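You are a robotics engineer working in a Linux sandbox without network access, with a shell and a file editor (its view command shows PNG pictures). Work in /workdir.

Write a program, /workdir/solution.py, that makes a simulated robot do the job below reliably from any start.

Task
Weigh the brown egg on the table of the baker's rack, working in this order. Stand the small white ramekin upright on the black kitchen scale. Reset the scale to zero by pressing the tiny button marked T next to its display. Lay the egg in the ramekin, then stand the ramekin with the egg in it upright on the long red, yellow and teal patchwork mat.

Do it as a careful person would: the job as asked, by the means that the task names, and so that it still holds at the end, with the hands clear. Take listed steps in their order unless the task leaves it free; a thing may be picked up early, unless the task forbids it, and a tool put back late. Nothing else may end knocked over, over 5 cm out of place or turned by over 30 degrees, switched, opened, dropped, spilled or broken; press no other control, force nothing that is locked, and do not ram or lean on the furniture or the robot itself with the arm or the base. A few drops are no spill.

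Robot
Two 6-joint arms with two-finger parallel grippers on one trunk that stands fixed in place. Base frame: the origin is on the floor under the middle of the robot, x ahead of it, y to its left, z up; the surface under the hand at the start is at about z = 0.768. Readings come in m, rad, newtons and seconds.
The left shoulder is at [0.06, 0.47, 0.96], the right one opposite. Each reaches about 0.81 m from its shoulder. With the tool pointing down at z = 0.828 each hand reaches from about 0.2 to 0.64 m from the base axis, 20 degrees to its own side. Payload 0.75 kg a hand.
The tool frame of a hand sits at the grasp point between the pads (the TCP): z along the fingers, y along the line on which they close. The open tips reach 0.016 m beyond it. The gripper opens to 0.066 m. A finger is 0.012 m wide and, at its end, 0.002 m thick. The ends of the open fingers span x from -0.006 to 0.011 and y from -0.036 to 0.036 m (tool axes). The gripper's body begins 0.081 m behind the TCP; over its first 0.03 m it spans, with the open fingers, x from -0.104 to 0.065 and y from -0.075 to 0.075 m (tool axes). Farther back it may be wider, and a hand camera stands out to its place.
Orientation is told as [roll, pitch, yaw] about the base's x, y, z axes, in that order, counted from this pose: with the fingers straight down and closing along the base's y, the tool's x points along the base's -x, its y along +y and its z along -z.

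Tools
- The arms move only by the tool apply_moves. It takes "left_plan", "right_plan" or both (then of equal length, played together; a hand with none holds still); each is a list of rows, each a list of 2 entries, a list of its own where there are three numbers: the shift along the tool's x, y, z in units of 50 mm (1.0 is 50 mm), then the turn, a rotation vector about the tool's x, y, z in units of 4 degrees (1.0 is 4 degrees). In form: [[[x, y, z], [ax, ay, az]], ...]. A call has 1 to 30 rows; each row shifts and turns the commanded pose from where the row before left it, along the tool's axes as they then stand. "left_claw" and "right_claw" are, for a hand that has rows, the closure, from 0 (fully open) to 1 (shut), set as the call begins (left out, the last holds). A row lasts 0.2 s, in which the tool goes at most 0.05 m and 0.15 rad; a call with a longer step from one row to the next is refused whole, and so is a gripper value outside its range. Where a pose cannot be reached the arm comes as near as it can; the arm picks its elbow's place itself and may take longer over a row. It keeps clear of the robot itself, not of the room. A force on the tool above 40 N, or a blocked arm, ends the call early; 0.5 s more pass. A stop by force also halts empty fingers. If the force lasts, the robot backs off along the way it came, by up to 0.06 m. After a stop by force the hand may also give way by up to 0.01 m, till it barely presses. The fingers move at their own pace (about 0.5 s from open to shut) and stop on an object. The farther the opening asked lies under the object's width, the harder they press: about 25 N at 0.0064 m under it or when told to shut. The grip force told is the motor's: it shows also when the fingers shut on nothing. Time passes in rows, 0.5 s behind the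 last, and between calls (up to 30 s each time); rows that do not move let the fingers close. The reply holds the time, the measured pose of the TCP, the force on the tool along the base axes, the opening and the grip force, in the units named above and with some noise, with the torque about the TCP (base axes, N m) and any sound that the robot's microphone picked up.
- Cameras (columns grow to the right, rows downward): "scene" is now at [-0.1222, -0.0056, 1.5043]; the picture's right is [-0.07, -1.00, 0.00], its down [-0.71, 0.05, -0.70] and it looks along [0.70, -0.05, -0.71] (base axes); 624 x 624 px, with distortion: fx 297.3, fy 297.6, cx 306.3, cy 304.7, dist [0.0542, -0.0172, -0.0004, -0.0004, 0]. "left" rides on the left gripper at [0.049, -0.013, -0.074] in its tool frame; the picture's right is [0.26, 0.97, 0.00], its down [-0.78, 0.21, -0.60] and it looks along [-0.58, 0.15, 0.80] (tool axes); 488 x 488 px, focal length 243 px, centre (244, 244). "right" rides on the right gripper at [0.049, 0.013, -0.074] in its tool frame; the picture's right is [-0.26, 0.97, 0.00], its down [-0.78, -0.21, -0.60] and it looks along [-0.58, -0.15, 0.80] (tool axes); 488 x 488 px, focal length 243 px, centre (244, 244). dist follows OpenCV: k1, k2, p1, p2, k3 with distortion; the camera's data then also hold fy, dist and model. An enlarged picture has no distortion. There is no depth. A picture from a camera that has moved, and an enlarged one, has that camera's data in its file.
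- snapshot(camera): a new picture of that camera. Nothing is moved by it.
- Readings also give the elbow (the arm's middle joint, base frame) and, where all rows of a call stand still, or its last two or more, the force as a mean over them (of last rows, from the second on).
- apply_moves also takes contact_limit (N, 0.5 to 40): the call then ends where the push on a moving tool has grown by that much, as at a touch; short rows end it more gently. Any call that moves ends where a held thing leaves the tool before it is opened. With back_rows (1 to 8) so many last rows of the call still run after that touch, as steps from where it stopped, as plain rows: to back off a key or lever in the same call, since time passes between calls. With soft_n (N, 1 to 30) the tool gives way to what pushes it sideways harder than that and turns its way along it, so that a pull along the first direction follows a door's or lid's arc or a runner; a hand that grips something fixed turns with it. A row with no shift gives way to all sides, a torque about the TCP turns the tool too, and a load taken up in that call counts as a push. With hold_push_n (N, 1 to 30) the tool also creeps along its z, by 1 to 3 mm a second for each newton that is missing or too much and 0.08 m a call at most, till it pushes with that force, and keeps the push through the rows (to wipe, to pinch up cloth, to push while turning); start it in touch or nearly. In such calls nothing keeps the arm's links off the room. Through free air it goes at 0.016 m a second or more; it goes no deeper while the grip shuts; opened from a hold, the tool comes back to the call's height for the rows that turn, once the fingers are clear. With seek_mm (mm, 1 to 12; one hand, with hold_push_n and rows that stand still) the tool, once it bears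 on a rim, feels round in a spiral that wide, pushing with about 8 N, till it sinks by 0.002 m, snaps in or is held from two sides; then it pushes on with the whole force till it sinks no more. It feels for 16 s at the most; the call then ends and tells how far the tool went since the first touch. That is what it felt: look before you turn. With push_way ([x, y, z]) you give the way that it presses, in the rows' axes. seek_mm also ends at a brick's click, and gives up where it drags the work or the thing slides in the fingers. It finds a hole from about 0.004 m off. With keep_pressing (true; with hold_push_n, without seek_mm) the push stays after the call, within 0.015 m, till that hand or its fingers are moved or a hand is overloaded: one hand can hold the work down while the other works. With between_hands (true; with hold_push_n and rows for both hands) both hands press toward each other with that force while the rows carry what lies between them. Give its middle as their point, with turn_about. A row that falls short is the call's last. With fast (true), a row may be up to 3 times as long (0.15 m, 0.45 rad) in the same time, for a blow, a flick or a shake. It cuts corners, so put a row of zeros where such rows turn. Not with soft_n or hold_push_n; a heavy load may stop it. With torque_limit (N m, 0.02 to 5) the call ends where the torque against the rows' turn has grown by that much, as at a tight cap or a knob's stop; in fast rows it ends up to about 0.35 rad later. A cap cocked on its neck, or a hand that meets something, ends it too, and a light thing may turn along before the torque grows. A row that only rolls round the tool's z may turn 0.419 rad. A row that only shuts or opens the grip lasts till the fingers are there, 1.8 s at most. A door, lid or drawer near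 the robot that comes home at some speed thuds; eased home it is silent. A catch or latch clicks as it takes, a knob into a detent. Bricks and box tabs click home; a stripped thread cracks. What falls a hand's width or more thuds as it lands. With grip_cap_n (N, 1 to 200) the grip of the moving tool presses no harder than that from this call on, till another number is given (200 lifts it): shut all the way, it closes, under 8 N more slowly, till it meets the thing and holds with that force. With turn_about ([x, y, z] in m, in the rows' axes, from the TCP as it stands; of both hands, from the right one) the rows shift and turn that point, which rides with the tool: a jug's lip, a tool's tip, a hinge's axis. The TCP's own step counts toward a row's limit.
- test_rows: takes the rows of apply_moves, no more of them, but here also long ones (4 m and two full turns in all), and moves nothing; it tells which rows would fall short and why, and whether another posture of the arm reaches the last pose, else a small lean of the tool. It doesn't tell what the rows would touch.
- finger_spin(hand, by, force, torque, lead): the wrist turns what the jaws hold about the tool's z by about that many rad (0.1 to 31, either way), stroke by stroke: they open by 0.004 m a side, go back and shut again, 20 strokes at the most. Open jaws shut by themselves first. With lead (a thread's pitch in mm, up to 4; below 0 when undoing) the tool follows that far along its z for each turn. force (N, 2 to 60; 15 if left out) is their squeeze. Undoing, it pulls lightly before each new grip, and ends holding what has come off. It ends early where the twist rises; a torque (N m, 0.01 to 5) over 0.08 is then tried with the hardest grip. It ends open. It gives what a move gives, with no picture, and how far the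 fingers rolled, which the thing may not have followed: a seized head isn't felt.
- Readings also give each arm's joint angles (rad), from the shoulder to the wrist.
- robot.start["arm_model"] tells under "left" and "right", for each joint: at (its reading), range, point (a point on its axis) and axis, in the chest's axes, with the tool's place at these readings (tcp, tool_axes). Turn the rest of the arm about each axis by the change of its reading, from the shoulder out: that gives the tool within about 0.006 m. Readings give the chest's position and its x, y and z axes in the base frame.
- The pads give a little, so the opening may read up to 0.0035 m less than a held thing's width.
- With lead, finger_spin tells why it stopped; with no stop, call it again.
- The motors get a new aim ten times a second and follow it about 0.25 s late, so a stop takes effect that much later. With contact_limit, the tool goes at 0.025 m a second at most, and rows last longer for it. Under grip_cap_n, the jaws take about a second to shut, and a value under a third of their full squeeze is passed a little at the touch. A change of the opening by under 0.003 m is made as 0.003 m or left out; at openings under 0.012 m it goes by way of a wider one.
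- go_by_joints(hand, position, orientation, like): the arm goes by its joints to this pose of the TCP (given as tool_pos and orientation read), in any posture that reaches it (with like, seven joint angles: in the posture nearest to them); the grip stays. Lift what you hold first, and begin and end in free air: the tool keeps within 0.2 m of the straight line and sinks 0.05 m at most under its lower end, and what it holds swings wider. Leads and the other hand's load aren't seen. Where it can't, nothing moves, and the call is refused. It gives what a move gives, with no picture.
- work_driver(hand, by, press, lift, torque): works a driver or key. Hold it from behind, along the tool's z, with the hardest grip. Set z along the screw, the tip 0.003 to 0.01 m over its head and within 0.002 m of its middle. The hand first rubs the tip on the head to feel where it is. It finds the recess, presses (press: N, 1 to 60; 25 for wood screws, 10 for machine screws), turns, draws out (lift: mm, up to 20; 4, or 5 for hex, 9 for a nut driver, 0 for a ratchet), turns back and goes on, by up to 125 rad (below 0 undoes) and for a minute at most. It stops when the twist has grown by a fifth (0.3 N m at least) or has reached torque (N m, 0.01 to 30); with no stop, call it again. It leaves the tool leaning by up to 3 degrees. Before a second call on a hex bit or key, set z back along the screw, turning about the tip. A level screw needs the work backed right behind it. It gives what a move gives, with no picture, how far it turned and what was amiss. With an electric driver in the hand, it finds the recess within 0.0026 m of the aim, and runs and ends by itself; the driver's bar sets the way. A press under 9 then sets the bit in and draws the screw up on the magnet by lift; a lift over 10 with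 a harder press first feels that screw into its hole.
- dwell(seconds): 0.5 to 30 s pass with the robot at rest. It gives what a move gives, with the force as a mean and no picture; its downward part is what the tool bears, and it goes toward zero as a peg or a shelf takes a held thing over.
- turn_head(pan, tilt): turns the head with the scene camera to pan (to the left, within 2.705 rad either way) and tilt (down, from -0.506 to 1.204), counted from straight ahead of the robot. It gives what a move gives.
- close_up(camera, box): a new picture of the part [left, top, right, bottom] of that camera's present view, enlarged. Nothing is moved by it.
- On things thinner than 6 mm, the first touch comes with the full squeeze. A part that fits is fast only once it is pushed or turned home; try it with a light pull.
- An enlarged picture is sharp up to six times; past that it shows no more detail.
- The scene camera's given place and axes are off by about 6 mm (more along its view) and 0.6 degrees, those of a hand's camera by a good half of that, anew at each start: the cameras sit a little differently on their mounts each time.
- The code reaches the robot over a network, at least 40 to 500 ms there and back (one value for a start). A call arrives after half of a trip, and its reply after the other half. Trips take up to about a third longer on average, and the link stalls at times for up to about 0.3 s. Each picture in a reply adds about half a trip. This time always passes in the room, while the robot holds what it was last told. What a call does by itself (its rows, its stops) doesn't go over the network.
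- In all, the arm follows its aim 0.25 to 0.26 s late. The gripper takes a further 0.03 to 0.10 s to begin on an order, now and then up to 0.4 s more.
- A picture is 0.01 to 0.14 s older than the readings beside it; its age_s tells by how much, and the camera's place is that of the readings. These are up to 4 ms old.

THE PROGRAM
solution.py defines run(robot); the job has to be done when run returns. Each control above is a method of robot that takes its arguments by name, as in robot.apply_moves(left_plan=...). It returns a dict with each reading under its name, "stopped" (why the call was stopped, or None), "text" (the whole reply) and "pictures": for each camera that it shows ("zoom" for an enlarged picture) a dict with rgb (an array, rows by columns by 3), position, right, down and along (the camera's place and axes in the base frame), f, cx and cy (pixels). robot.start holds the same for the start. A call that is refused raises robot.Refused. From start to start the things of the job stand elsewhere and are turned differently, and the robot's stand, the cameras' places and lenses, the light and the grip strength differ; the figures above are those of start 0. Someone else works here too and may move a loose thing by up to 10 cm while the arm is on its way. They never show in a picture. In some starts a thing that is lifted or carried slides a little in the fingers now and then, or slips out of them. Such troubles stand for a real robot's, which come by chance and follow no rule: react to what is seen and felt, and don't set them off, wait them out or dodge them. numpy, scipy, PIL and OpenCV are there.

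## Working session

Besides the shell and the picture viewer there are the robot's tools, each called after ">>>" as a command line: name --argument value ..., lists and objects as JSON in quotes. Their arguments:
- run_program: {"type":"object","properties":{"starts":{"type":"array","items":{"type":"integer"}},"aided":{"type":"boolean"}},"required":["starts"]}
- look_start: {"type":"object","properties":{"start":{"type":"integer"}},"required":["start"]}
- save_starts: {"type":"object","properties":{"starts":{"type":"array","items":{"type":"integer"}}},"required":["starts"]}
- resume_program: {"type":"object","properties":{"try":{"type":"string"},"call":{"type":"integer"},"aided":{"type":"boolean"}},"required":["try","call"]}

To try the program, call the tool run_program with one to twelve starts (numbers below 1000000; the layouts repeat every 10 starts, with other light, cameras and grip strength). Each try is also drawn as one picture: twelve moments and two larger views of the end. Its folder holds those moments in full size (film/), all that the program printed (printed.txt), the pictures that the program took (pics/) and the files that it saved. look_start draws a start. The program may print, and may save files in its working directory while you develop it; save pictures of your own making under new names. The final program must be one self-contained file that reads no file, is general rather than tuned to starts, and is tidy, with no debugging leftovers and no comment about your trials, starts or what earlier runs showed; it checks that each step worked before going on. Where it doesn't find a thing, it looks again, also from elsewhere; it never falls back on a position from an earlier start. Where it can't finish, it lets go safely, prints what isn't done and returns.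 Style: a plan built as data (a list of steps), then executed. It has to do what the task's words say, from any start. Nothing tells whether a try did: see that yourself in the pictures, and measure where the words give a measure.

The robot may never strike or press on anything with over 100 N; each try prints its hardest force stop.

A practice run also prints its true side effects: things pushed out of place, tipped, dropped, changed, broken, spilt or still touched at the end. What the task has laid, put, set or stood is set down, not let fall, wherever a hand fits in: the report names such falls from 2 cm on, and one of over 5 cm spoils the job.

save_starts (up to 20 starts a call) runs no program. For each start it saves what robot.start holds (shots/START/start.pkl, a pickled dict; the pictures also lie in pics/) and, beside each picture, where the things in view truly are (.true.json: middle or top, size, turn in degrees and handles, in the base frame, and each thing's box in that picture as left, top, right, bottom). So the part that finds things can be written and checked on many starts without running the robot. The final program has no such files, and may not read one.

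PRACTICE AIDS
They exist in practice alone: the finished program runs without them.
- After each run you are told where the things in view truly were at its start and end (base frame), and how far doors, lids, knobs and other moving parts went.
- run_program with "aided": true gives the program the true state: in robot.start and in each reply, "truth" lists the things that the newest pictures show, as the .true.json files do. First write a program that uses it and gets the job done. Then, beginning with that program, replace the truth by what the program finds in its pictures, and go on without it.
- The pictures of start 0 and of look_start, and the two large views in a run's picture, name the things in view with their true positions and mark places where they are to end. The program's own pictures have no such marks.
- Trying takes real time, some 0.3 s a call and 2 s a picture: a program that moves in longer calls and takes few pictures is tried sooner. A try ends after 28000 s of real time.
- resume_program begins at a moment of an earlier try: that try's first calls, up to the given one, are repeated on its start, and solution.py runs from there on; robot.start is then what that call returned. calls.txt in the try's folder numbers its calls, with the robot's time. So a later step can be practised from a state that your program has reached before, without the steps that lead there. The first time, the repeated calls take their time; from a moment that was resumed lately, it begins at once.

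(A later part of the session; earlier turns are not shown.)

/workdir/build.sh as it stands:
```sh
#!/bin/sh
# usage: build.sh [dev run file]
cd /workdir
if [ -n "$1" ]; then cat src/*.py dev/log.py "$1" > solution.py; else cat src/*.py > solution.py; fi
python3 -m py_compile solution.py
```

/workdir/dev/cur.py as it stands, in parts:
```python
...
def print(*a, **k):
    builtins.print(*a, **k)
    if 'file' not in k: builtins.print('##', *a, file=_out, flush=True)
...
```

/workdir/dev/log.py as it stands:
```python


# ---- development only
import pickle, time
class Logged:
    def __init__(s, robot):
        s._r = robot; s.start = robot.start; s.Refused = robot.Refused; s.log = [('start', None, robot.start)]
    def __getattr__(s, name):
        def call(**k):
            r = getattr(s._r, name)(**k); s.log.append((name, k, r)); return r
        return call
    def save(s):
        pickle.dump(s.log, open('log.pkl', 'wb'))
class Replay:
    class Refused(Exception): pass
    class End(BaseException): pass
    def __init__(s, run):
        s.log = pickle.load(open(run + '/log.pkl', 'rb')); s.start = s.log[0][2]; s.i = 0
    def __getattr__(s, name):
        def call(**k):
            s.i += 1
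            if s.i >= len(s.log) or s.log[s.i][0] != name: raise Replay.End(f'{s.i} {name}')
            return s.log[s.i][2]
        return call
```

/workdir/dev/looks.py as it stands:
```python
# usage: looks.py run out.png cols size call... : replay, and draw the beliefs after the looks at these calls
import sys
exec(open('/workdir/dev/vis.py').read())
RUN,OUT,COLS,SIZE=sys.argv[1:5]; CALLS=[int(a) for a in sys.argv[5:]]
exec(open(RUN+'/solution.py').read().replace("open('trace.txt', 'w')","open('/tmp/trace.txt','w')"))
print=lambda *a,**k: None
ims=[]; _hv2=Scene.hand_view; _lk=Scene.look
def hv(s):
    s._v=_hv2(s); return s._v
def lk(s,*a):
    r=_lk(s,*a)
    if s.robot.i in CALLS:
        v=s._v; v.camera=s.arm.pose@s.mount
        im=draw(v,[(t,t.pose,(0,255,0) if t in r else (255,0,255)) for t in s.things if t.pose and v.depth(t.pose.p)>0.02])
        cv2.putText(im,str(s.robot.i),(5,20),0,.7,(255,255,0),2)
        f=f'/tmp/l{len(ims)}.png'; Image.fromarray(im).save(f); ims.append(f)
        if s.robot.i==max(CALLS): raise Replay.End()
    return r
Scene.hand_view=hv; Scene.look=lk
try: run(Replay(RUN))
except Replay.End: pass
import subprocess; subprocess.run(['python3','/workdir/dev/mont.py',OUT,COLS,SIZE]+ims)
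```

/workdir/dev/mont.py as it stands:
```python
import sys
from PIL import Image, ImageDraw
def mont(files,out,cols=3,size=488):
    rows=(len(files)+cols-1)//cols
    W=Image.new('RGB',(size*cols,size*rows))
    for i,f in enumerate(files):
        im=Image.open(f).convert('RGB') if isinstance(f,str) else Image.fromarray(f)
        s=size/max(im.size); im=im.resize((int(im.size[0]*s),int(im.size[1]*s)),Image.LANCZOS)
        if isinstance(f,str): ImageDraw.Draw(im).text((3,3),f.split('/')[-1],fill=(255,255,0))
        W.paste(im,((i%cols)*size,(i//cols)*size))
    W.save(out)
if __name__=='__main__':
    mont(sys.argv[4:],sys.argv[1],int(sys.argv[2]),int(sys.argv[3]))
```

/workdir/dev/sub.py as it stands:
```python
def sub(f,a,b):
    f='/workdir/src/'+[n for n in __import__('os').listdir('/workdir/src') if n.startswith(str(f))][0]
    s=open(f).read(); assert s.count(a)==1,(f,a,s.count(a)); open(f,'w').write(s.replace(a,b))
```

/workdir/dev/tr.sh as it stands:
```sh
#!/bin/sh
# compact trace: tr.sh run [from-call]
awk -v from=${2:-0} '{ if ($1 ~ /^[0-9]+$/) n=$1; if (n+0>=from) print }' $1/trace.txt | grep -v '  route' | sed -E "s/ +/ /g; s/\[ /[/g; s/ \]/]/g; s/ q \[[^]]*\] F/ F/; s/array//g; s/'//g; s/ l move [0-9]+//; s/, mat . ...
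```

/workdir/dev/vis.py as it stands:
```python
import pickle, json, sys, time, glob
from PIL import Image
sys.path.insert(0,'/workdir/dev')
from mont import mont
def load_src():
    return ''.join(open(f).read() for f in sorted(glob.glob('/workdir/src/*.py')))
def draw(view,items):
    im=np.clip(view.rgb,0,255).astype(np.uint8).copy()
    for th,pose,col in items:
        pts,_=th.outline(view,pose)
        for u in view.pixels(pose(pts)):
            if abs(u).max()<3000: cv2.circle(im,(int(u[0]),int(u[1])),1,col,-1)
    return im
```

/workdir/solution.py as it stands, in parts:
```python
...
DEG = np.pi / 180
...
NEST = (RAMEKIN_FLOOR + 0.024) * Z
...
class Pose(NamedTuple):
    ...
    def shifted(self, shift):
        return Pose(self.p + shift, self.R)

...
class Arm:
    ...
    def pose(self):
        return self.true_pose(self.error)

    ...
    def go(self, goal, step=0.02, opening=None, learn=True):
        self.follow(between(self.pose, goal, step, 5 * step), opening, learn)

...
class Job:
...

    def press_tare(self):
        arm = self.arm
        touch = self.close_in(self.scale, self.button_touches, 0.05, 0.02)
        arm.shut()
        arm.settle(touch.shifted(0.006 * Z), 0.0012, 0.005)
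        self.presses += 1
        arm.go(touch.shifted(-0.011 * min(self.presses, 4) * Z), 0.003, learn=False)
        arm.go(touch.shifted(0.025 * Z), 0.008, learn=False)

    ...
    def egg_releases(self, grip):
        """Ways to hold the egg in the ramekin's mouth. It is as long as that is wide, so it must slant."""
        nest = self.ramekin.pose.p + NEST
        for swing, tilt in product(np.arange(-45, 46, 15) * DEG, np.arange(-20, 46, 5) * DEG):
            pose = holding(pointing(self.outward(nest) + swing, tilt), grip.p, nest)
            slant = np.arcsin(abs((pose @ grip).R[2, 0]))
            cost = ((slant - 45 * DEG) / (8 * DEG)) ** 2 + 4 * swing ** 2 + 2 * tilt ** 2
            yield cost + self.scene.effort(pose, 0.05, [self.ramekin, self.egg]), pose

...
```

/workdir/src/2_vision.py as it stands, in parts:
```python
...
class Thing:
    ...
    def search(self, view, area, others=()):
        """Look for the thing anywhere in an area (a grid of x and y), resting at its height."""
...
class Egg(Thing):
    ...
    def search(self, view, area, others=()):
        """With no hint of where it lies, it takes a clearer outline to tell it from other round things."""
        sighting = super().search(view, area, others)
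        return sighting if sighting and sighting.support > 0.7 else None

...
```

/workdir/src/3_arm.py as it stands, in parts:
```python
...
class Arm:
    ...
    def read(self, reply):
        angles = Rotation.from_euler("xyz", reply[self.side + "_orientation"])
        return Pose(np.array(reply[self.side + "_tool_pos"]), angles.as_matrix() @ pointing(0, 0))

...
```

View /workdir/m0.png

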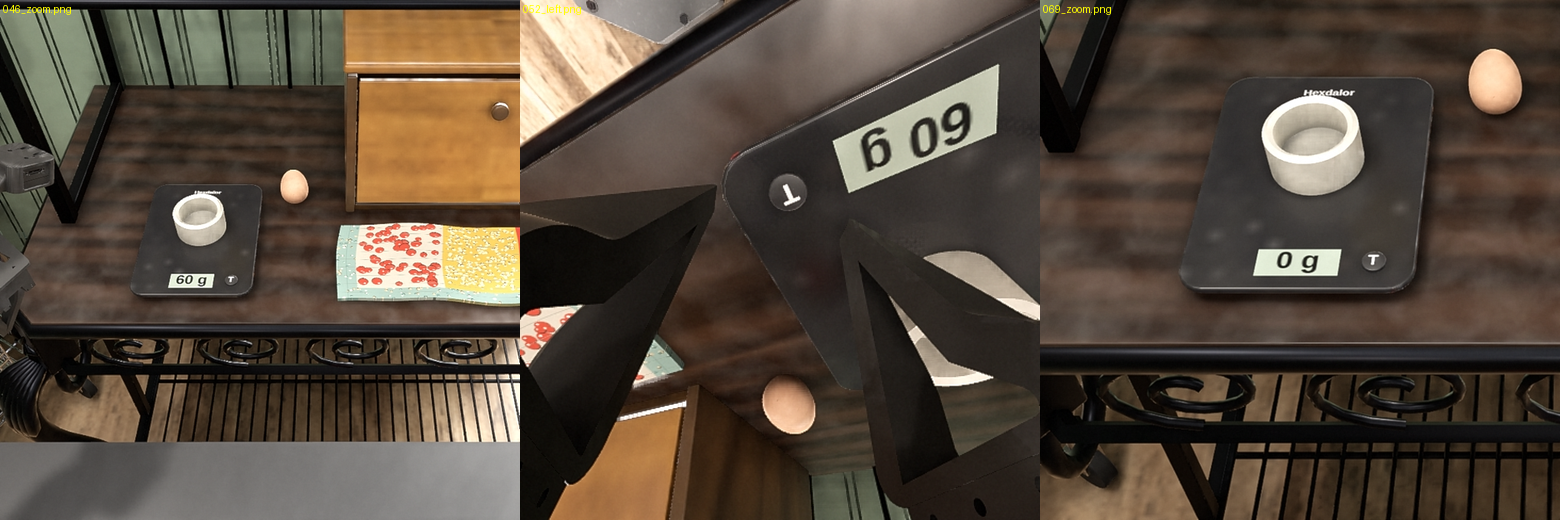

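```bash
cd /workdir; ls runs/036_start128; for d in runs/034* runs/035* runs/036*; do echo -n "$d "; awk '/grip 200 0.0 /&&!s{s=1} s&&/ l move/{l[++n]=$0} /zero\?/{print l[n-2]; exit}' $d/trace.txt | sed -E 's/ +/ /g' | cut -c1-170; done
```

```text
calls.txt
film
film.png
log.pkl
pics
printed.txt
solution.py
trace.txt
runs/034_start90 38 l move 6 [448.6 200.4 795.9] miss [ 0.3 -0.2 7.1] q [ 0. -18. 5. -0. 4. 2.] F [5.2, -3.4, 7.5] w 0.0 t 73.1
runs/034_start91 41 l move 6 [391.6 105.5 796. ] miss [ 0.5 -0.4 6.3] q [ 1. -11. -4. -2. 13. 5.] F [1.0, -0.3, 6.5] w 0.0 t 79.5
runs/034_start92 44 l move 6 [391.2 101.2 795.9] miss [0.7 0. 6.5] q [ 0. -12. -3. 3. 13. 0.] F [5.5, -5.3, 8.9] w 0.0 t 85.2
runs/034_start93 38 l move 6 [388.3 151.7 795.9] miss [ 0.1 -0. 7.1] q [ -1. -16. 1. 3. 11. 0.] F [-10.5, 9.9, 5.4] w 0.0 t 78.9
runs/034_start94 39 l move 6 [425.1 157.6 796. ] miss [ 1.3 -0.4 6.9] q [ 0. -12. -5. 3. 11. -3.] F [-8.4, 8.4, 5.6] w 0.0 t 72.2
runs/034_start95 37 l move 6 [326.4 98.5 796. ] miss [-0.3 0.2 6.7] q [ -1. -15. 0. 1. 13. -1.] F [-0.4, -1.2, 8.9] w 0.0 t 74.7
runs/034_start96 37 l move 6 [373.8 97.7 796. ] miss [ 0.8 -0.6 7.2] q [ -0. -16. 2. 2. 4. -1.] F [-2.9, 5.2, 3.9] w 0.0 t 78.7
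runs/034_start97 37 l move 6 [371.1 207.4 795.9] miss [ 0.3 -0.4 6.7] q [ 1. -16. 1. -3. 9. 4.] F [-1.8, 2.4, 8.2] w 0.0 t 68.4
runs/034_start98 68 l move 6 [416.3 156. 795.9] miss [-0.2 0.7 6.1] q [ 1. -12. -2. -0. 16. 2.] F [2.0, -1.1, 8.4] w 0.0 t 160.0
runs/034_start99 48 l move 6 [446.2 149.4 795.9] miss [0.2 0.3 6.6] q [ 1. -14. 2. -0. 8. 5.] F [-5.4, 5.1, 5.8] w 0.0 t 98.6
runs/035_start100 38 l move 6 [435.3 191.7 796. ] miss [-0.4 0.4 6.5] q [ -0. -17. 6. 1. 6. -1.] F [-8.2, 5.5, 4.7] w 0.0 t 82.2
runs/035_start101 37 l move 6 [393.1 102.6 795.9] miss [ 1.1 -1.2 6.8] q [ -0. -13. -1. 1. 5. -1.] F [-6.0, 8.4, 2.0] w 0.0 t 76.2
runs/035_start102 41 l move 6 [383.7 90.4 796. ] miss [-0.4 0.6 6.1] q [ 1. -13. 1. -2. 12. 4.] F [-12.6, 13.6, 3.7] w 0.0 t 78.8
runs/035_start103 37 l move 6 [390.5 153. 795.9] miss [-0.2 -0.5 7.3] q [ -2. -15. -3. 2. 16. -2.] F [-2.9, 2.5, 10.8] w 0.0 t 77.6
runs/035_start104 37 l move 6 [430.7 158.8 796. ] miss [ 0.6 -0.2 6.6] q [ -0. -15. 3. 2. 3. -1.] F [-3.2, 3.9, 4.6] w 0.0 t 71.1
runs/035_start105 38 l move 6 [340.4 101.4 795.9] miss [-0.2 -1.3 7.1] q [ -1. -16. 1. -2. 6. 4.] F [-7.1, 6.6, 4.6] w 0.0 t 73.7
runs/035_start106 37 l move 6 [398.6 102.3 795.9] miss [ 0.4 -0.7 6.8] q [ 0. -13. -0. -2. 7. 1.] F [-7.8, 10.0, 2.8] w 0.0 t 71.3
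runs/035_start107 37 l move 6 [386.2 208. 796. ] miss [0.6 0. 5.7] q [ 1. -14. 1. -0. 7. 0.] F [-6.7, 5.1, 6.1] w 0.0 t 69.7
runs/035_start108 38 l move 6 [428.9 145.1 795.9] miss [ 0.6 -0.3 6.6] q [ 1. -15. 3. -2. 3. 2.] F [-8.9, 6.5, 3.0] w 0.0 t 77.4
runs/035_start109 56 l move 6 [454.5 156.7 796. ] miss [0.1 0.1 6.4] q [ 0. -15. 4. 0. 5. -1.] F [-9.2, 7.2, 4.5] w 0.0 t 119.4
runs/035_start118 39 l move 6 [439.5 159.6 796. ] miss [ 1.3 -0.4 6.5] q [ 1. -13. -1. 1. 7. 0.] F [2.3, -2.5, 6.8] w 0.0 t 92.3
runs/035_start119 44 l move 6 [424. 134.4 795.9] miss [-0.4 0.4 6.4] q [ -0. -17. 8. 1. 2. 4.] F [-5.1, 3.8, 4.5] w 0.0 t 86.4
runs/036_start120 37 l move 6 [428.8 201. 796.1] miss [1. 0.5 7.3] q [ -0. -16. 0. 7. 10. -1.] F [0.0, 1.7, 9.8] w 0.0 t 77.9
runs/036_start121 38 l move 6 [393. 104.5 795.9] miss [ 0.8 -0.3 6.8] q [ -1. -12. -3. 4. 12. -3.] F [1.1, -0.4, 8.1] w 0.0 t 72.0
runs/036_start122 38 l move 6 [377.7 110.5 796. ] miss [-0. -0.7 6.7] q [ -1. -14. 1. 1. 6. 3.] F [-7.6, 8.4, 2.5] w 0.0 t 82.0
runs/036_start123 37 l move 6 [376.1 157.1 795.9] miss [-0.4 0.1 6.9] q [ -1. -13. -4. 3. 20. -0.] F [-7.8, 8.3, 9.6] w 0.0 t 88.4
runs/036_start124 39 l move 6 [442.5 155.5 796. ] miss [ 0.1 -0.4 6.8] q [ -0. -13. -1. -2. 11. 1.] F [-7.9, 5.6, 4.6] w 0.0 t 77.2
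runs/036_start125 37 l move 6 [340.3 101.5 796. ] miss [ 0.1 -0.6 6.7] q [ -0. -13. -3. -1. 13. -1.] F [2.0, -1.2, 9.7] w 0.0 t 70.2
runs/036_start126 37 l move 6 [373.2 93.4 796. ] miss [-0. 0. 7.6] q [ -0. -18. 5. 0. 6. -0.] F [-8.5, 8.5, 3.5] w 0.0 t 82.9
runs/036_start127 40 l move 6 [385.2 199.4 795.9] miss [ 0. -0.3 6.5] q [ -0. -17. 2. -0. 8. -5.] F [-6.3, 4.6, 5.1] w 0.0 t 84.6
runs/036_start128 48 l move 6 [452.7 148.2 795.9] miss [ 2.1 -1.3 8.3] q [ 1. -14. -7. 0. 11. 1.] F [-11.6, 9.7, 2.8] w 0.0 t 107.9
runs/036_start129 51 l move 6 [450.2 163.6 796. ] miss [ 0.3 -0.2 6.8] q [ -0. -15. 2. 1. 7. 1.] F [-4.6, 3.8, 7.7] w 0.0 t 111.3
```

```bash
cd /workdir; for s in 121 123; do grep -n -B9 "too little" runs/036_start$s/trace.txt | grep -v route | sed -E "s/ +/ /g; s/ q \[[^]]*\] F/ F/; s/array//g" | cut -c1-200; echo; done; grep -B8 -A12 "isn't where" runs/036_start127/trace.txt | grep -v route | sed -E "s/ +/ /g; s/ q \[[^]]*\] F/ F/; s/array//g" | cut -c1-220
```

```text
88- choose 1.7s c15.4 az -15 tilt 30 q [-0.63, 0.69, 1.58, 0.46, 0.41, -0.74]
89-71 l move 2 [506.3 194. 858.9] miss [ 1. -0. -0.9] F [7.3, -7.3, -1.9] w 0.0207 t 132.6
90-72 look 0.1s ['ramekin [501. 162.3 788. ] y30 t0'] e [ 0.1 0. 0.2 0.3 0.1 -0.4] [ 6.2 -1.1 -0.1] 
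91-73 l move 4 [506.2 194. 843.9] miss [ 0.3 -0.1 1.8] F [2.4, -1.2, -1.0] w 0.0207 t 134.9
92-74 l move 1 [506.2 194. 843.9] miss [0. 0.7 0.8] F [-0.7, 1.1, -0.6] w 0.0204 t 136.5
93-75 l move 6 [506.2 194. 826.9] miss [ 2.3 -1.1 8.9] F [-1.6, 1.4, 1.2] w 0.0207 t 139.3
94-76 grip 200 0.0085 22.8
95-77 l move 3 [508.4 192.6 849.8] miss [-0.6 0.6 0.5] F [-0.6, -0.7, -1.6] w 0.0085 t 142.2
96-78 look 0.0s ['ramekin [505. 162.3 801.8] y30 t0'] e [ 0.1 0. 0.2 0.3 0.1 -0.4] [ 6.2 -1.1 -0.1] (([ 20.9, -30.7, 43.4]), np.float64(33.2))
97:## Trouble: the fingers have too little of the rim

89-71 l move 3 [503.2 236.4 859.4] miss [ 2.3 -2.6 -0.3] F [11.1, -5.4, -0.7] w 0.0207 t 166.7
90-72 l move 1 [503.2 236.4 859.4] miss [1.7 0.9 0.7] F [4.8, -0.7, -1.8] w 0.0207 t 168.7
91-73 look 0.3s ['ramekin [483.8 210.4 788. ] y28 t0'] e [-0.3 0.1 0.4 1.1 0.6 3.4] [-6.6 3.9 -0.9] 
92-74 l move 5 [503.2 235.9 844.4] miss [0.3 1.1 1.5] F [-2.0, 2.2, -1.0] w 0.0205 t 172.6
93-75 l move 1 [503.2 235.9 844.4] miss [ 0.6 -0.5 1.1] F [0.2, -0.1, -1.3] w 0.0207 t 174.7
94-76 l move 7 [503.2 235.9 827.4] miss [ 1.9 -0.8 8.3] F [-12.1, 4.7, 2.3] w 0.0205 t 177.9
95-77 grip 200 0.0065 32.9
96-78 l move 3 [506.5 234.3 850.6] miss [-0.1 -0.5 -1.2] F [5.0, -3.1, -1.3] w 0.0063 t 181.6
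97-79 look 0.0s ['ramekin [482. 214.9 800.1] y28 t0'] e [-0.3 0.1 0.4 1.1 0.6 3.4] [-6.6 3.9 -0.9] (([ 27.2, -29.4, 41.9]), np.float64(34.2))
98:## Trouble: the fingers have too little of the rim

53 grip 10 0.0419 7.6
54 l move 3 [459.2 116.8 816.4] miss [ 0.5 -1. 1.4] F [2.7, -1.2, -1.6] w 0.0419 t 114.4
55 look 0.1s ['egg [463. 111.6 806.9] y-37 t4'] e [-0.2 0.1 0.4 1.6 0. -0.4] [ 0.4 -8.3 -0.2] (([ 0.6, -0.7, 12.5]), np.float64(-3.8))
 choose 0.0s c2.3 az -27 tilt 15 q [-0.45, 0.97, 0.96, -0.02, 1.46, 0.02]
56 l move 11 [492.3 251.5 871.2] miss [-0.9 -0.6 3.5] F [-0.1, -0.5, 0.5] w 0.0414 t 118.7
57 look 0.2s ['egg [485.9 252.8 861. ] y-32 t27', 'scale [383.4 255. 787.9] y0 t0'] e [-0.2 0.1 0.4 1.6 0.2 -0.3] [ 0.3 -8.3 -0.2] (([ 1.7, -0.3, 14.7]), np.float64(-1.4))
58 look 0.9s ['egg [485.9 252.9 860.8] y-32 t25', 'scale [383.4 255. 787.9] y0 t0'] e [-0.2 0.1 0.4 1.6 0.2 -0.2] [ 0.3 -8.3 -0.2] (([ 1.7, -0.2, 14.8]), np.float64(-1.2))
## Trouble: the ramekin isn't where it was
59 grip 10 0.0414 8.5
60 l move 11 [458.5 119.3 820.1] miss [ 0.8 -0.4 0.7] F [-1.0, 1.9, -1.3] w 0.0414 t 125.6
61 l move 5 [459.3 118.9 803.7] miss [-0.4 -0.4 0.2] F [-0.7, 0.8, -1.7] w 0.0414 t 128.3
62 l move 1 [458.9 118.5 803.8] miss [ 0.6 -0.3 0.3] F [0.1, 0.4, -0.6] w 0.0483 t 130.4
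63 l move 5 [458.9 118.5 833.8] miss [-0.5 -0.5 0.6] F [-2.7, 2.3, 0.1] w 0.0483 t 133.0
64 l move 4 [458.4 118. 864.5] miss [ 0. -0.5 -1. ] F [2.1, -2.2, -2.4] w 0.0483 t 135.4
65 l move 5 [413.4 157.8 864.5] miss [-0.3 -1.4 0.1] F [-2.0, 1.2, -2.0] w 0.0483 t 138.1
66 l move 17 [250. 330. 990.] miss [-0.4 -0.1 -0.1] F [1.1, 0.2, 2.2] w 0.0483 t 143.3
 filled False 0.042
70 survey 0.5s ['scale [383.4 255. 787.9] y0 t0', 'ramekin [488.6 252.5 788. ] y23 t0', 'egg [461.3 115.8 791.2] y-36 t9', 'mat [ 428.3 -183.8 775. ] y90 t0', 'bread box [534.6 30. 770. ] y-2 t0']
```

```bash
cd /workdir; cat > t.py <<'E'
import glob,re
for d in sorted(glob.glob('runs/03[456]*')):
    L=open(d+'/trace.txt').read().split('\n')
    out=[];step=''
    for l in L:
        if l.startswith('## Next'): out.append('|'+{'stand the ramekin on':'A','reset the scale to z':'','lay the egg in the r':'E','stand the ramekin wi':'L'}[l[9:29]]); step=out[-1]
        if 'left the tool' in l: out.append('LOST')
        if ' grip 200' in l and step in('|A','|L'): out.append('w'+str(round(float(l.split()[3])*1000,1)))
        m=re.search(r'np.float64\(([-\d.]+)\)\)',l)
        if m and step in('|A','|L'): out.append(str(round(35-float(m.group(1)),1)))
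    print(d[5:],' '.join(out))
E
python3 t.py
```

```text
034_start90 |A w9.9 18.8 18.8 | |E |L w6.4 9.0 9.0
034_start91 |A w6.6 17.2 16.3 | |E |L w10.3 7.9 7.9
034_start92 |A w9.5 15.9 14.5 | |E |L w7.2 8.5 8.3
034_start93 |A w8.1 14.8 14.7 | |E |L w9.6 5.2 5.1
034_start94 |A w9.6 16.0 16.1 | |E |L w9.8 6.2 6.0
034_start95 |A w9.7 16.4 16.3 | |E |L w8.8 6.2 6.3
034_start96 |A w6.5 15.5 14.7 | |E |L w7.1 7.4 7.7
034_start97 |A w9.6 18.7 17.1 | |E |L w0.0 |L w10.1 6.2 6.1
034_start98 |A |A w9.5 3.5 w6.5 |A w8.4 16.5 16.7 | |E |L w9.3 4.3 LOST w0.0 |L w6.3 2.6 w6.3 |L w10.1 6.0 6.2
034_start99 |A |A w8.1 16.5 16.5 | |E |L w9.9 6.3 6.2
035_start100 |A w8.1 15.5 15.6 | |E |L w7.0 5.3 5.5
035_start101 |A w6.2 16.6 15.6 | |E |L w7.8 6.8 6.6
035_start102 |A w7.2 15.0 15.3 | |E |L w6.5 9.6 9.7
035_start103 |A w7.7 15.8 15.7 | |E |L w9.4 5.4 5.3
035_start104 |A w8.8 17.9 5.6 | |E |E |L w6.3 9.5 9.4
035_start105 |A w9.2 17.2 16.4 | |E |L w6.4 9.4 9.5
035_start106 |A w6.4 16.3 15.5 | |E |L w9.3 8.5 8.2
035_start107 |A w9.7 15.7 14.4 | |E |L w9.6 7.1 6.7
035_start108 |A w9.2 15.2 15.3 | |E |L w6.4 8.6 3.7
035_start109 |A w8.9 2.3 w6.3 |A w9.9 18.1 18.4 | |E |L w9.5 6.3 6.2
035_start118 |A w9.3 15.3 10.9 | |E |L w6.4 7.2 6.9
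035_start119 |A |A w8.8 14.8 15.0 | |E |L w9.8 4.5 4.1
036_start120 |A w6.7 16.6 16.7 | |E |L w9.3 LOST w0.0 |L w9.6 6.0 5.8
036_start121 |A w6.5 19.0 18.1 | |E |L w8.5 1.8 w8.5 |L w9.5 4.6 4.7
036_start122 |A w6.5 15.7 15.8 | |E |L w9.1 5.4 3.6
036_start123 |A w8.6 16.8 16.9 | |E |L w6.5 0.8 w6.3 |L w9.7 4.6 4.2
036_start124 |A w7.5 15.8 16.2 | |E |L w6.6 5.6 5.8
036_start125 |A w9.7 15.4 15.4 | |E |L w8.7 6.6 6.3
036_start126 |A w6.5 16.8 15.9 | |E |L w9.9 8.7 LOST w0.0 |L w9.5 7.4 7.4
036_start127 |A w9.7 17.1 15.8 | |E |E |L w9.0 5.5 4.4
036_start128 |A |A w9.8 15.9 15.8 | |E |L w6.3 4.2 4.0
036_start129 |A |A w6.4 16.3 16.4 | |E |L w9.9 4.7 4.3
```

```bash
cd /workdir; python3 dev/looks.py runs/036_start127 m0.png 3 488 57 2>&1 | tail -3; dev/tr.sh runs/036_start127 70 200 | head -24
```

```text
70 survey 0.5s [scale [383.4 255. 787.9] y0 t0, ramekin [488.6 252.5 788.] y23 t0, egg [461.3 115.8 791.2] y-36 t9
71 zero? True
## Next: lay the egg in the ramekin
 choose 0.9s c10.1 az -21 tilt 0 q [-0.71, 1.0, 0.99, -0.03, 1.14, -0.34]
72 [463.2 115.1 875.2] miss [-1.1 0.1 -1.] F [1.2, -0.6, -1.2] w 0.066
73 look 0.2s [ramekin [487.1 250.8 788.] y23 t0, egg [464.1 118. 791.6] y-36 t8] e [-0.3 0.1 0.4 1.2 0.5 0.4] [-1.3 -8.8 0.2] 
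 choose 1.1s c10.2 az -21 tilt 0 q [-0.7, 1.01, 0.97, -0.02, 1.14, -0.33]
74 [465.9 117.3 825.6] miss [2.2 0.6 0.2] F [-3.6, 3.5, -2.8] w 0.066
75 look 0.2s [egg [464.4 117.7 791.1] y-35 t5] e [-0.3 -0. 0.4 1.3 0.3 0.4] [-2.6 -8.4 0.4] 
76 [466.3 117. 800.1] miss [-0.8 -1.3 1.5] F [2.1, -3.0, 0.3] w 0.066
77 [466.3 117. 800.1] miss [0.2 0.8 0.4] F [-9.4, 8.0, -2.0] w 0.066
78 look 0.1s [egg [464.8 117.5 790.9] y-35 t1] e [-0.3 -0. 0.4 1.4 -0.1 0.3] [-4.6 -7.7 0.6] 
79 grip 10 0.0414 9.5
80 [466.6 117.1 816.8] miss [0.9 -0.9 0.7] F [6.4, -4.7, -1.5] w 0.0414
81 look 0.1s [egg [464.4 115.7 807.4] y-31 t7] e [-0.3 -0. 0.4 1.4 -0.1 0.3] [-4.6 -7.7 0.6] (([3. , -1.5, 10.2]), np.float64(-5.6))
 choose 0.0s c4.6 az -57 tilt 45 q [-0.24, 0.63, 1.84, -1.54, 0.51, 2.09]
82 [485.6 256.1 871.3] miss [1.1 0.1 0.1] F [2.8, -1.5, -3.3] w 0.0414
83 look 0.1s [egg [489.4 248.2 860.6] y-67 t38, ramekin [486.3 251.3 788.1] y23 t0] e [-0.4 0.1 0.4 1.8 -0.3 -0.1] [-2.7 -8.7 -0.1] (([2.3, -1.6, 11.]), np.float64(-4.9))
84 [484.4 257.3 861.3] miss [-2.2 1.1 -2.9] F [0.4, 0.4, -3.8] w 0.0414
85 [484.4 257.3 861.3] miss [0.5 -0.6 1.3] F [5.8, -1.9, -1.3] w 0.0414
86 [484.4 257.3 861.3] miss [-1.3 0.2 -4.4] F [2.1, -1.4, -5.9] w 0.0414
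87 [484.4 257.3 861.3] miss [-0. 1.3 -0.] F [2.5, -1.1, -2.2] w 0.0414
88 look 0.1s [egg [486. 251.7 853.2] y-67 t37, ramekin [486.3 251.3 788.1] y23 t0] e [-0.4 0.1 0.4 1.9 -0.3 -0.1] [-2.4 -8.9 -0.1] (([2.6, -1.6, 10.8]), np.float64(-4.9))
89 [484.4 257.1 839.3] miss [1.1 1.5 -1.5] F [-0.6, 1.2, -2.3] w 0.0414
```

View /workdir/m0.png

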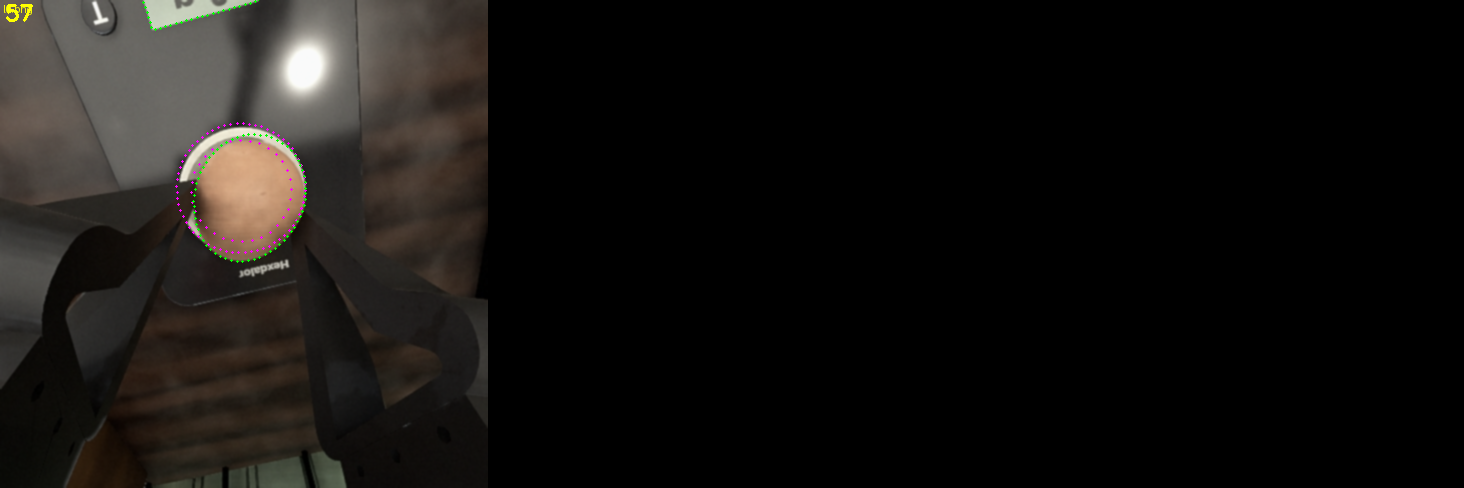

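```bash
cd /workdir; cat > t.py <<'E'
import glob,re,collections
C=collections.Counter()
for d in sorted(glob.glob('runs/0[23]*')):
    try: L=[l for l in open(d+'/trace.txt').read().split('\n') if 'route' not in l]
    except: continue
    for i,l in enumerate(L):
        if ' grip 10 ' in l:
            pre=[x for x in L[:i] if 'choose' in x][-1]
            nxt=[j for j in range(i,min(i+7,len(L))) if 'choose' in L[j]]
            if not nxt: continue
            j=nxt[0]; lk=[x for x in L[j:j+4] if ' look ' in x]
            if not lk: continue
            g=int(re.search(r'tilt (\d+)',pre).group(1)); r=int(re.search(r'tilt (\d+)',L[j]).group(1)); q=eval(L[j].split(' q ')[1])
            C[(g,r,round(q[4],1)>1.25,'ramekin' in lk[0])]+=1
for k in sorted(C): print(k,C[k])
E
python3 t.py
```

```text
(0, 40, False, True) 2
(0, 45, False, True) 1
(5, 15, True, True) 1
(5, 40, False, True) 4
(10, 10, True, True) 1
(10, 45, False, True) 4
(25, 15, True, False) 1
(30, 15, True, True) 1
(35, 5, False, True) 1
(35, 10, True, True) 1
(40, 10, False, True) 3
(45, 0, False, True) 1
(45, 5, False, False) 1
(45, 5, False, True) 19
(45, 10, False, True) 4
(45, 10, True, True) 2
(45, 15, False, False) 4
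(45, 20, False, False) 1
(50, 0, False, True) 1
(50, 5, False, True) 9
(50, 10, False, True) 2
(50, 10, True, True) 1
(50, 20, False, False) 3
(50, 25, False, False) 1
(55, 5, False, True) 2
(55, 15, False, False) 1
(60, 15, False, True) 1
```

```bash
cd /workdir; python3 - <<'E'
exec(open('dev/sub.py').read())
sub(5, '''        """Ways to hold the egg in the ramekin's mouth. It is as long as that is wide, so it must slant."""
        nest = self.ramekin.pose.p + NEST
        for swing, tilt in product(np.arange(-45, 46, 15) * DEG, np.arange(-20, 46, 5) * DEG):
''', '''        """Ways to hold the egg in the ramekin's mouth. It is as long as that is wide, so it must slant.

        The hand leans back only a little, or the egg would hide the ramekin from its camera.
        """
        nest = self.ramekin.pose.p + NEST
        for swing, tilt in product(np.arange(-45, 46, 15) * DEG, np.arange(-10, 46, 5) * DEG):
''')
sub(5, '''        arm.go(touch.shifted(-0.011 * min(self.presses, 4) * Z), 0.003, learn=False)
''', '''        arm.go(touch.shifted(-0.008 * (1 + min(self.presses, 4)) * Z), 0.003, learn=False)
''')
sub(5, '''    def press_tare(self):
        arm = self.arm
''', '''    def press_tare(self):
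        """Press with the shut fingertips, and harder each time that the display hasn't gone to zero."""
        arm = self.arm
''')
E
./build.sh dev/cur.py; grep -n "self.presses" solution.py
```

```text
1244:        self.presses = 0
1276:        if self.ramekin_on_scale() and self.presses and not self.weighed:
1507:        self.presses += 1
1508:        arm.go(touch.shifted(-0.008 * (1 + min(self.presses, 4)) * Z), 0.003, learn=False)
```

>>> run_program --starts '[137,138,130,131,132,133]'

```text
start 137: the program ran to its end; ended at 225 s after 116 calls; force stops 0; side effects: none; picture: runs/037_start137/film.png
truly, at the start (base frame, m): ramekin middle [0.363, 0.118, 0.787], turned -2.0 degrees; kitchen scale pan top [0.488, 0.26, 0.788], turned -90.0 degrees; kitchen scale tare button middle [0.384, 0.205, 0.789], slid to -0.0 (shut 0.0, open 0.002); hen egg middle [0.463, 0.119, 0.791], turned -36.0 degrees; quilted table mat middle [0.431, -0.183, 0.773], its own corners [[0.502, -0.424, 0.773], [0.501, 0.052, 0.773], [0.363, 0.058, 0.773], [0.364, -0.419, 0.773]], 100% lying open; bread box door middle [0.564, -0.165, 0.882], turned to -0.0 degrees (shut 0.0, open 92.0); kitchen scale middle [0.47, 0.26, 0.779], turned -90.0 degrees; blue canning jar middle [0.615, -0.2, 1.181], turned 90.0 degrees; bread box middle [0.689, -0.165, 0.884], turned -90.0 degrees; mug middle [0.752, 0.285, 1.172], turned -165.0 degrees; mug middle [0.751, 0.12, 1.172], turned 180.0 degrees
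truly, at the end (base frame, m): ramekin middle [0.434, -0.009, 0.793], turned -45.0 degrees; kitchen scale pan top [0.488, 0.26, 0.788], turned -90.0 degrees; kitchen scale tare button middle [0.384, 0.205, 0.789], slid to -0.0 (shut 0.0, open 0.002); hen egg middle [0.438, -0.01, 0.808], turned -67.0 degrees; quilted table mat middle [0.431, -0.183, 0.773], its own corners [[0.502, -0.424, 0.773], [0.501, 0.052, 0.773], [0.363, 0.057, 0.773], [0.364, -0.419, 0.773]], 100% lying open; kitchen scale middle [0.47, 0.26, 0.779], turned -90.0 degrees; bread box door middle [0.564, -0.165, 0.882], turned to -0.0 degrees (shut 0.0, open 92.0)
truly, parts that move: kitchen scale tare button slides from 0 (shut) to 2 (open) mm: -0 at the start, -0 to 2 on the way, -0 at the end; bread box door turns from 0 (shut) to 92 (open) degrees: -0 at the start, -0 to -0 on the way, -0 at the end
Next: stand the ramekin on the scale
Next: reset the scale to zero
Next: stand the ramekin on the scale
Next: lay the egg in the ramekin
Next: stand the ramekin with the egg on the mat
All steps are done.

start 138: the program ran to its end; ended at 319 s after 147 calls; force stops 0; side effects: none; picture: runs/037_start138/film.png
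truly, at the start (base frame, m): ramekin middle [0.461, 0.071, 0.787], turned 180.0 degrees; kitchen scale pan top [0.538, 0.21, 0.788], turned -90.0 degrees; kitchen scale tare button middle [0.434, 0.155, 0.789], slid to -0.0 (shut 0.0, open 0.002); hen egg middle [0.622, 0.076, 0.791], turned 8.0 degrees; quilted table mat middle [0.481, -0.232, 0.773], its own corners [[0.553, -0.474, 0.773], [0.551, 0.003, 0.773], [0.413, 0.008, 0.773], [0.414, -0.469, 0.773]], 100% lying open; kitchen scale middle [0.52, 0.21, 0.779], turned -90.0 degrees; bread box door middle [0.614, -0.215, 0.882], turned to -0.0 degrees (shut 0.0, open 92.0); blue canning jar middle [0.665, -0.25, 1.181], turned 90.0 degrees
truly, at the end (base frame, m): ramekin middle [0.476, -0.064, 0.793], turned -116.0 degrees; kitchen scale pan top [0.538, 0.21, 0.788], turned -90.0 degrees; kitchen scale tare button middle [0.434, 0.155, 0.789], slid to -0.0 (shut 0.0, open 0.002); hen egg middle [0.477, -0.065, 0.806], turned -4.0 degrees; quilted table mat middle [0.481, -0.232, 0.773], its own corners [[0.553, -0.474, 0.773], [0.551, 0.003, 0.773], [0.413, 0.008, 0.773], [0.414, -0.469, 0.773]], 100% lying open; kitchen scale middle [0.52, 0.21, 0.779], turned -90.0 degrees; bread box door middle [0.614, -0.215, 0.882], turned to -0.0 degrees (shut 0.0, open 92.0)
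truly, parts that move: kitchen scale tare button slides from 0 (shut) to 2 (open) mm: -0 at the start, -0 to 2 on the way, -0 at the end; bread box door turns from 0 (shut) to 92 (open) degrees: -0 at the start, -0 to -0 on the way, -0 at the end; microwave stop button slides from 0 (shut) to 2 (open) mm: -0 at the start, -0 to -0 on the way, -0 at the end; microwave start button slides from 0 (shut) to 2 (open) mm: -0 at the start, -0 to -0 on the way, -0 at the end
Next: stand the ramekin on the scale
Next: reset the scale to zero
Next: lay the egg in the ramekin
Trouble: the ramekin has left the scale
Next: stand the ramekin on the scale
Next: lay the egg in the ramekin
Next: stand the ramekin with the egg on the mat
All steps are done.

start 130: the program ran to its end; ended at 167 s after 91 calls; force stops 0; side effects: none; picture: runs/037_start130/film.png
truly, at the start (base frame, m): ramekin middle [0.506, 0.101, 0.787], turned -1.0 degrees; kitchen scale pan top [0.538, 0.26, 0.788], turned -90.0 degrees; kitchen scale tare button middle [0.434, 0.205, 0.789], slid to -0.0 (shut 0.0, open 0.002); hen egg middle [0.595, 0.117, 0.791], turned -16.0 degrees; quilted table mat middle [0.481, -0.182, 0.773], its own corners [[0.553, -0.424, 0.773], [0.551, 0.053, 0.773], [0.413, 0.058, 0.773], [0.414, -0.419, 0.773]], 100% lying open; bread box door middle [0.614, -0.165, 0.882], turned to -0.0 degrees (shut 0.0, open 92.0); kitchen scale middle [0.52, 0.26, 0.779], turned -90.0 degrees; blue canning jar middle [0.665, -0.2, 1.181], turned 90.0 degrees
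truly, at the end (base frame, m): ramekin middle [0.481, -0.01, 0.793], turned -41.0 degrees; kitchen scale pan top [0.538, 0.26, 0.788], turned -90.0 degrees; kitchen scale tare button middle [0.434, 0.205, 0.789], slid to -0.0 (shut 0.0, open 0.002); hen egg middle [0.482, -0.011, 0.807], turned -109.0 degrees; quilted table mat middle [0.481, -0.182, 0.773], its own corners [[0.553, -0.424, 0.773], [0.551, 0.053, 0.773], [0.413, 0.058, 0.773], [0.414, -0.419, 0.773]], 100% lying open; kitchen scale middle [0.52, 0.26, 0.779], turned -90.0 degrees
truly, parts that move: kitchen scale tare button slides from 0 (shut) to 2 (open) mm: -0 at the start, -0 to 2 on the way, -0 at the end; bread box door turns from 0 (shut) to 92 (open) degrees: -0 at the start, -0 to -0 on the way, -0 at the end
Next: stand the ramekin on the scale
Next: reset the scale to zero
Next: lay the egg in the ramekin
Next: stand the ramekin with the egg on the mat
All steps are done.

start 131: the program ran to its end; ended at 200 s after 96 calls; force stops 0; side effects: none; picture: runs/037_start131/film.png
truly, at the start (base frame, m): ramekin middle [0.36, 0.022, 0.787], turned 90.0 degrees; kitchen scale pan top [0.488, 0.16, 0.788], turned -90.0 degrees; kitchen scale tare button middle [0.384, 0.105, 0.789], slid to -0.0 (shut 0.0, open 0.002); hen egg middle [0.486, -0.009, 0.791], turned -14.0 degrees; quilted table mat middle [0.431, -0.283, 0.773], its own corners [[0.502, -0.524, 0.773], [0.501, -0.048, 0.773], [0.363, -0.042, 0.773], [0.364, -0.519, 0.773]], 100% lying open; bread box door middle [0.564, -0.265, 0.882], turned to -0.0 degrees (shut 0.0, open 92.0); kitchen scale middle [0.47, 0.16, 0.779], turned -90.0 degrees; blue canning jar middle [0.615, -0.3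, 1.181], turned 90.0 degrees; bread box middle [0.689, -0.265, 0.884], turned -90.0 degrees
truly, at the end (base frame, m): ramekin middle [0.437, -0.107, 0.793], turned 14.0 degrees; kitchen scale pan top [0.488, 0.16, 0.788], turned -90.0 degrees; kitchen scale tare button middle [0.384, 0.105, 0.789], slid to -0.0 (shut 0.0, open 0.002); hen egg middle [0.438, -0.108, 0.807], turned -78.0 degrees; quilted table mat middle [0.431, -0.283, 0.773], its own corners [[0.502, -0.524, 0.773], [0.501, -0.048, 0.773], [0.363, -0.042, 0.773], [0.364, -0.519, 0.773]], 100% lying open; kitchen scale middle [0.47, 0.16, 0.779], turned -90.0 degrees; bread box door middle [0.564, -0.265, 0.882], turned to -0.0 degrees (shut 0.0, open 92.0); microwave stop button middle [0.501, 0.611, 1.068], slid to -0.0 (shut 0.0, open 0.002); microwave start button middle [0.539, 0.583, 1.068], slid to -0.0 (shut 0.0, open 0.002); microwave timer dial middle [0.513, 0.586, 1.15], turned to 0.0 degrees (shut 0.0, open 270.0); blue canning jar middle [0.615, -0.3, 1.181], turned 90.0 degrees
truly, parts that move: kitchen scale tare button slides from 0 (shut) to 2 (open) mm: -0 at the start, -0 to 2 on the way, -0 at the end; bread box door turns from 0 (shut) to 92 (open) degrees: -0 at the start, -0 to -0 on the way, -0 at the end; microwave stop button slides from 0 (shut) to 2 (open) mm: -0 at the start, -0 to -0 on the way, -0 at the end; microwave start button slides from 0 (shut) to 2 (open) mm: -0 at the start, -0 to -0 on the way, -0 at the end; microwave timer dial turns from 0 (shut) to 270 (open) degrees: 0 at the start, 0 to 0 on the way, 0 at the end
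Next: stand the ramekin on the scale
Next: reset the scale to zero
Next: lay the egg in the ramekin
Next: stand the ramekin with the egg on the mat
All steps are done.

start 132: the program ran to its end; ended at 266 s after 148 calls; force stops 0; side effects: none; picture: runs/037_start132/film.png
truly, at the start (base frame, m): ramekin middle [0.357, 0.011, 0.787], turned -163.0 degrees; kitchen scale pan top [0.488, 0.16, 0.788], turned -90.0 degrees; kitchen scale tare button middle [0.384, 0.105, 0.789], slid to -0.0 (shut 0.0, open 0.002); hen egg middle [0.494, 0.013, 0.791], turned -23.0 degrees; quilted table mat middle [0.431, -0.283, 0.773], its own corners [[0.502, -0.524, 0.773], [0.501, -0.048, 0.773], [0.363, -0.042, 0.773], [0.364, -0.519, 0.773]], 100% lying open; kitchen scale middle [0.47, 0.16, 0.779], turned -90.0 degrees; bread box door middle [0.564, -0.265, 0.882], turned to -0.0 degrees (shut 0.0, open 92.0); blue canning jar middle [0.615, -0.3, 1.181], turned 90.0 degrees; mug middle [0.752, 0.185, 1.172], turned -165.0 degrees; microwave start button middle [0.539, 0.583, 1.068], slid to -0.0 (shut 0.0, open 0.002); microwave stop button middle [0.501, 0.611, 1.068], slid to -0.0 (shut 0.0, open 0.002); microwave timer dial middle [0.513, 0.586, 1.15], turned to 0.0 degrees (shut 0.0, open 270.0)
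truly, at the end (base frame, m): ramekin middle [0.433, -0.108, 0.793], turned 156.0 degrees; kitchen scale pan top [0.488, 0.16, 0.788], turned -90.0 degrees; kitchen scale tare button middle [0.384, 0.105, 0.789], slid to -0.0 (shut 0.0, open 0.002); hen egg middle [0.434, -0.11, 0.806], turned -129.0 degrees; quilted table mat middle [0.431, -0.283, 0.773], its own corners [[0.502, -0.524, 0.773], [0.501, -0.048, 0.773], [0.363, -0.042, 0.773], [0.364, -0.519, 0.773]], 100% lying open; kitchen scale middle [0.47, 0.16, 0.779], turned -90.0 degrees; bread box door middle [0.564, -0.265, 0.882], turned to -0.0 degrees (shut 0.0, open 92.0); microwave stop button middle [0.501, 0.611, 1.068], slid to -0.0 (shut 0.0, open 0.002); microwave start button middle [0.539, 0.583, 1.068], slid to -0.0 (shut 0.0, open 0.002); microwave timer dial middle [0.513, 0.586, 1.15], turned to 0.0 degrees (shut 0.0, open 270.0); blue canning jar middle [0.615, -0.3, 1.181], turned 90.0 degrees
truly, parts that move: kitchen scale tare button slides from 0 (shut) to 2 (open) mm: -0 at the start, -0 to 2 on the way, -0 at the end; bread box door turns from 0 (shut) to 92 (open) degrees: -0 at the start, -0 to -0 on the way, -0 at the end; microwave start button slides from 0 (shut) to 2 (open) mm: -0 at the start, -0 to -0 on the way, -0 at the end; microwave stop button slides from 0 (shut) to 2 (open) mm: -0 at the start, -0 to -0 on the way, -0 at the end; microwave timer dial turns from 0 (shut) to 270 (open) degrees: 0 at the start, 0 to 0 on the way, 0 at the end
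Next: stand the ramekin on the scale
Next: reset the scale to zero
Next: lay the egg in the ramekin
Trouble: the ramekin has left the scale
Next: stand the ramekin on the scale
Next: lay the egg in the ramekin
Next: stand the ramekin with the egg on the mat
All steps are done.

start 133: the program ran to its end; ended at 164 s after 93 calls; force stops 0; side effects: none; picture: runs/037_start133/film.png
truly, at the start (base frame, m): ramekin middle [0.408, 0.065, 0.787], turned 20.0 degrees; kitchen scale pan top [0.488, 0.21, 0.788], turned -90.0 degrees; kitchen scale tare button middle [0.384, 0.155, 0.789], slid to -0.0 (shut 0.0, open 0.002); hen egg middle [0.568, 0.052, 0.791], turned -59.0 degrees; quilted table mat middle [0.431, -0.233, 0.773], its own corners [[0.502, -0.474, 0.773], [0.501, 0.002, 0.773], [0.363, 0.008, 0.773], [0.364, -0.469, 0.773]], 100% lying open; kitchen scale middle [0.47, 0.21, 0.779], turned -90.0 degrees; bread box door middle [0.564, -0.215, 0.882], turned to -0.0 degrees (shut 0.0, open 92.0); blue canning jar middle [0.615, -0.25, 1.181], turned 90.0 degrees; bread box middle [0.689, -0.215, 0.884], turned -90.0 degrees; mug middle [0.752, 0.235, 1.172], turned -165.0 degrees; mug middle [0.751, 0.07, 1.172], turned 180.0 degrees
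truly, at the end (base frame, m): ramekin middle [0.429, -0.064, 0.793], turned 22.0 degrees; kitchen scale pan top [0.488, 0.21, 0.788], turned -90.0 degrees; kitchen scale tare button middle [0.384, 0.155, 0.789], slid to -0.0 (shut 0.0, open 0.002); hen egg middle [0.429, -0.065, 0.807], turned 0.0 degrees; quilted table mat middle [0.431, -0.233, 0.773], its own corners [[0.502, -0.474, 0.773], [0.501, 0.002, 0.773], [0.363, 0.008, 0.773], [0.364, -0.469, 0.773]], 100% lying open; kitchen scale middle [0.47, 0.21, 0.779], turned -90.0 degrees; bread box door middle [0.564, -0.215, 0.882], turned to -0.0 degrees (shut 0.0, open 92.0); microwave stop button middle [0.501, 0.661, 1.068], slid to -0.0 (shut 0.0, open 0.002); microwave start button middle [0.539, 0.633, 1.068], slid to -0.0 (shut 0.0, open 0.002); microwave timer dial middle [0.513, 0.636, 1.15], turned to 0.0 degrees (shut 0.0, open 270.0); blue canning jar middle [0.615, -0.25, 1.181], turned 90.0 degrees
truly, parts that move: kitchen scale tare button slides from 0 (shut) to 2 (open) mm: -0 at the start, -0 to 2 on the way, -0 at the end; bread box door turns from 0 (shut) to 92 (open) degrees: -0 at the start, -0 to -0 on the way, -0 at the end; microwave start button slides from 0 (shut) to 2 (open) mm: -0 at the start, -0 to -0 on the way, -0 at the end; microwave stop button slides from 0 (shut) to 2 (open) mm: -0 at the start, -0 to -0 on the way, -0 at the end; microwave timer dial turns from 0 (shut) to 270 (open) degrees: 0 at the start, 0 to 0 on the way, 0 at the end
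Next: stand the ramekin on the scale
Next: reset the scale to zero
Next: lay the egg in the ramekin
Next: stand the ramekin with the egg on the mat
All steps are done.
```

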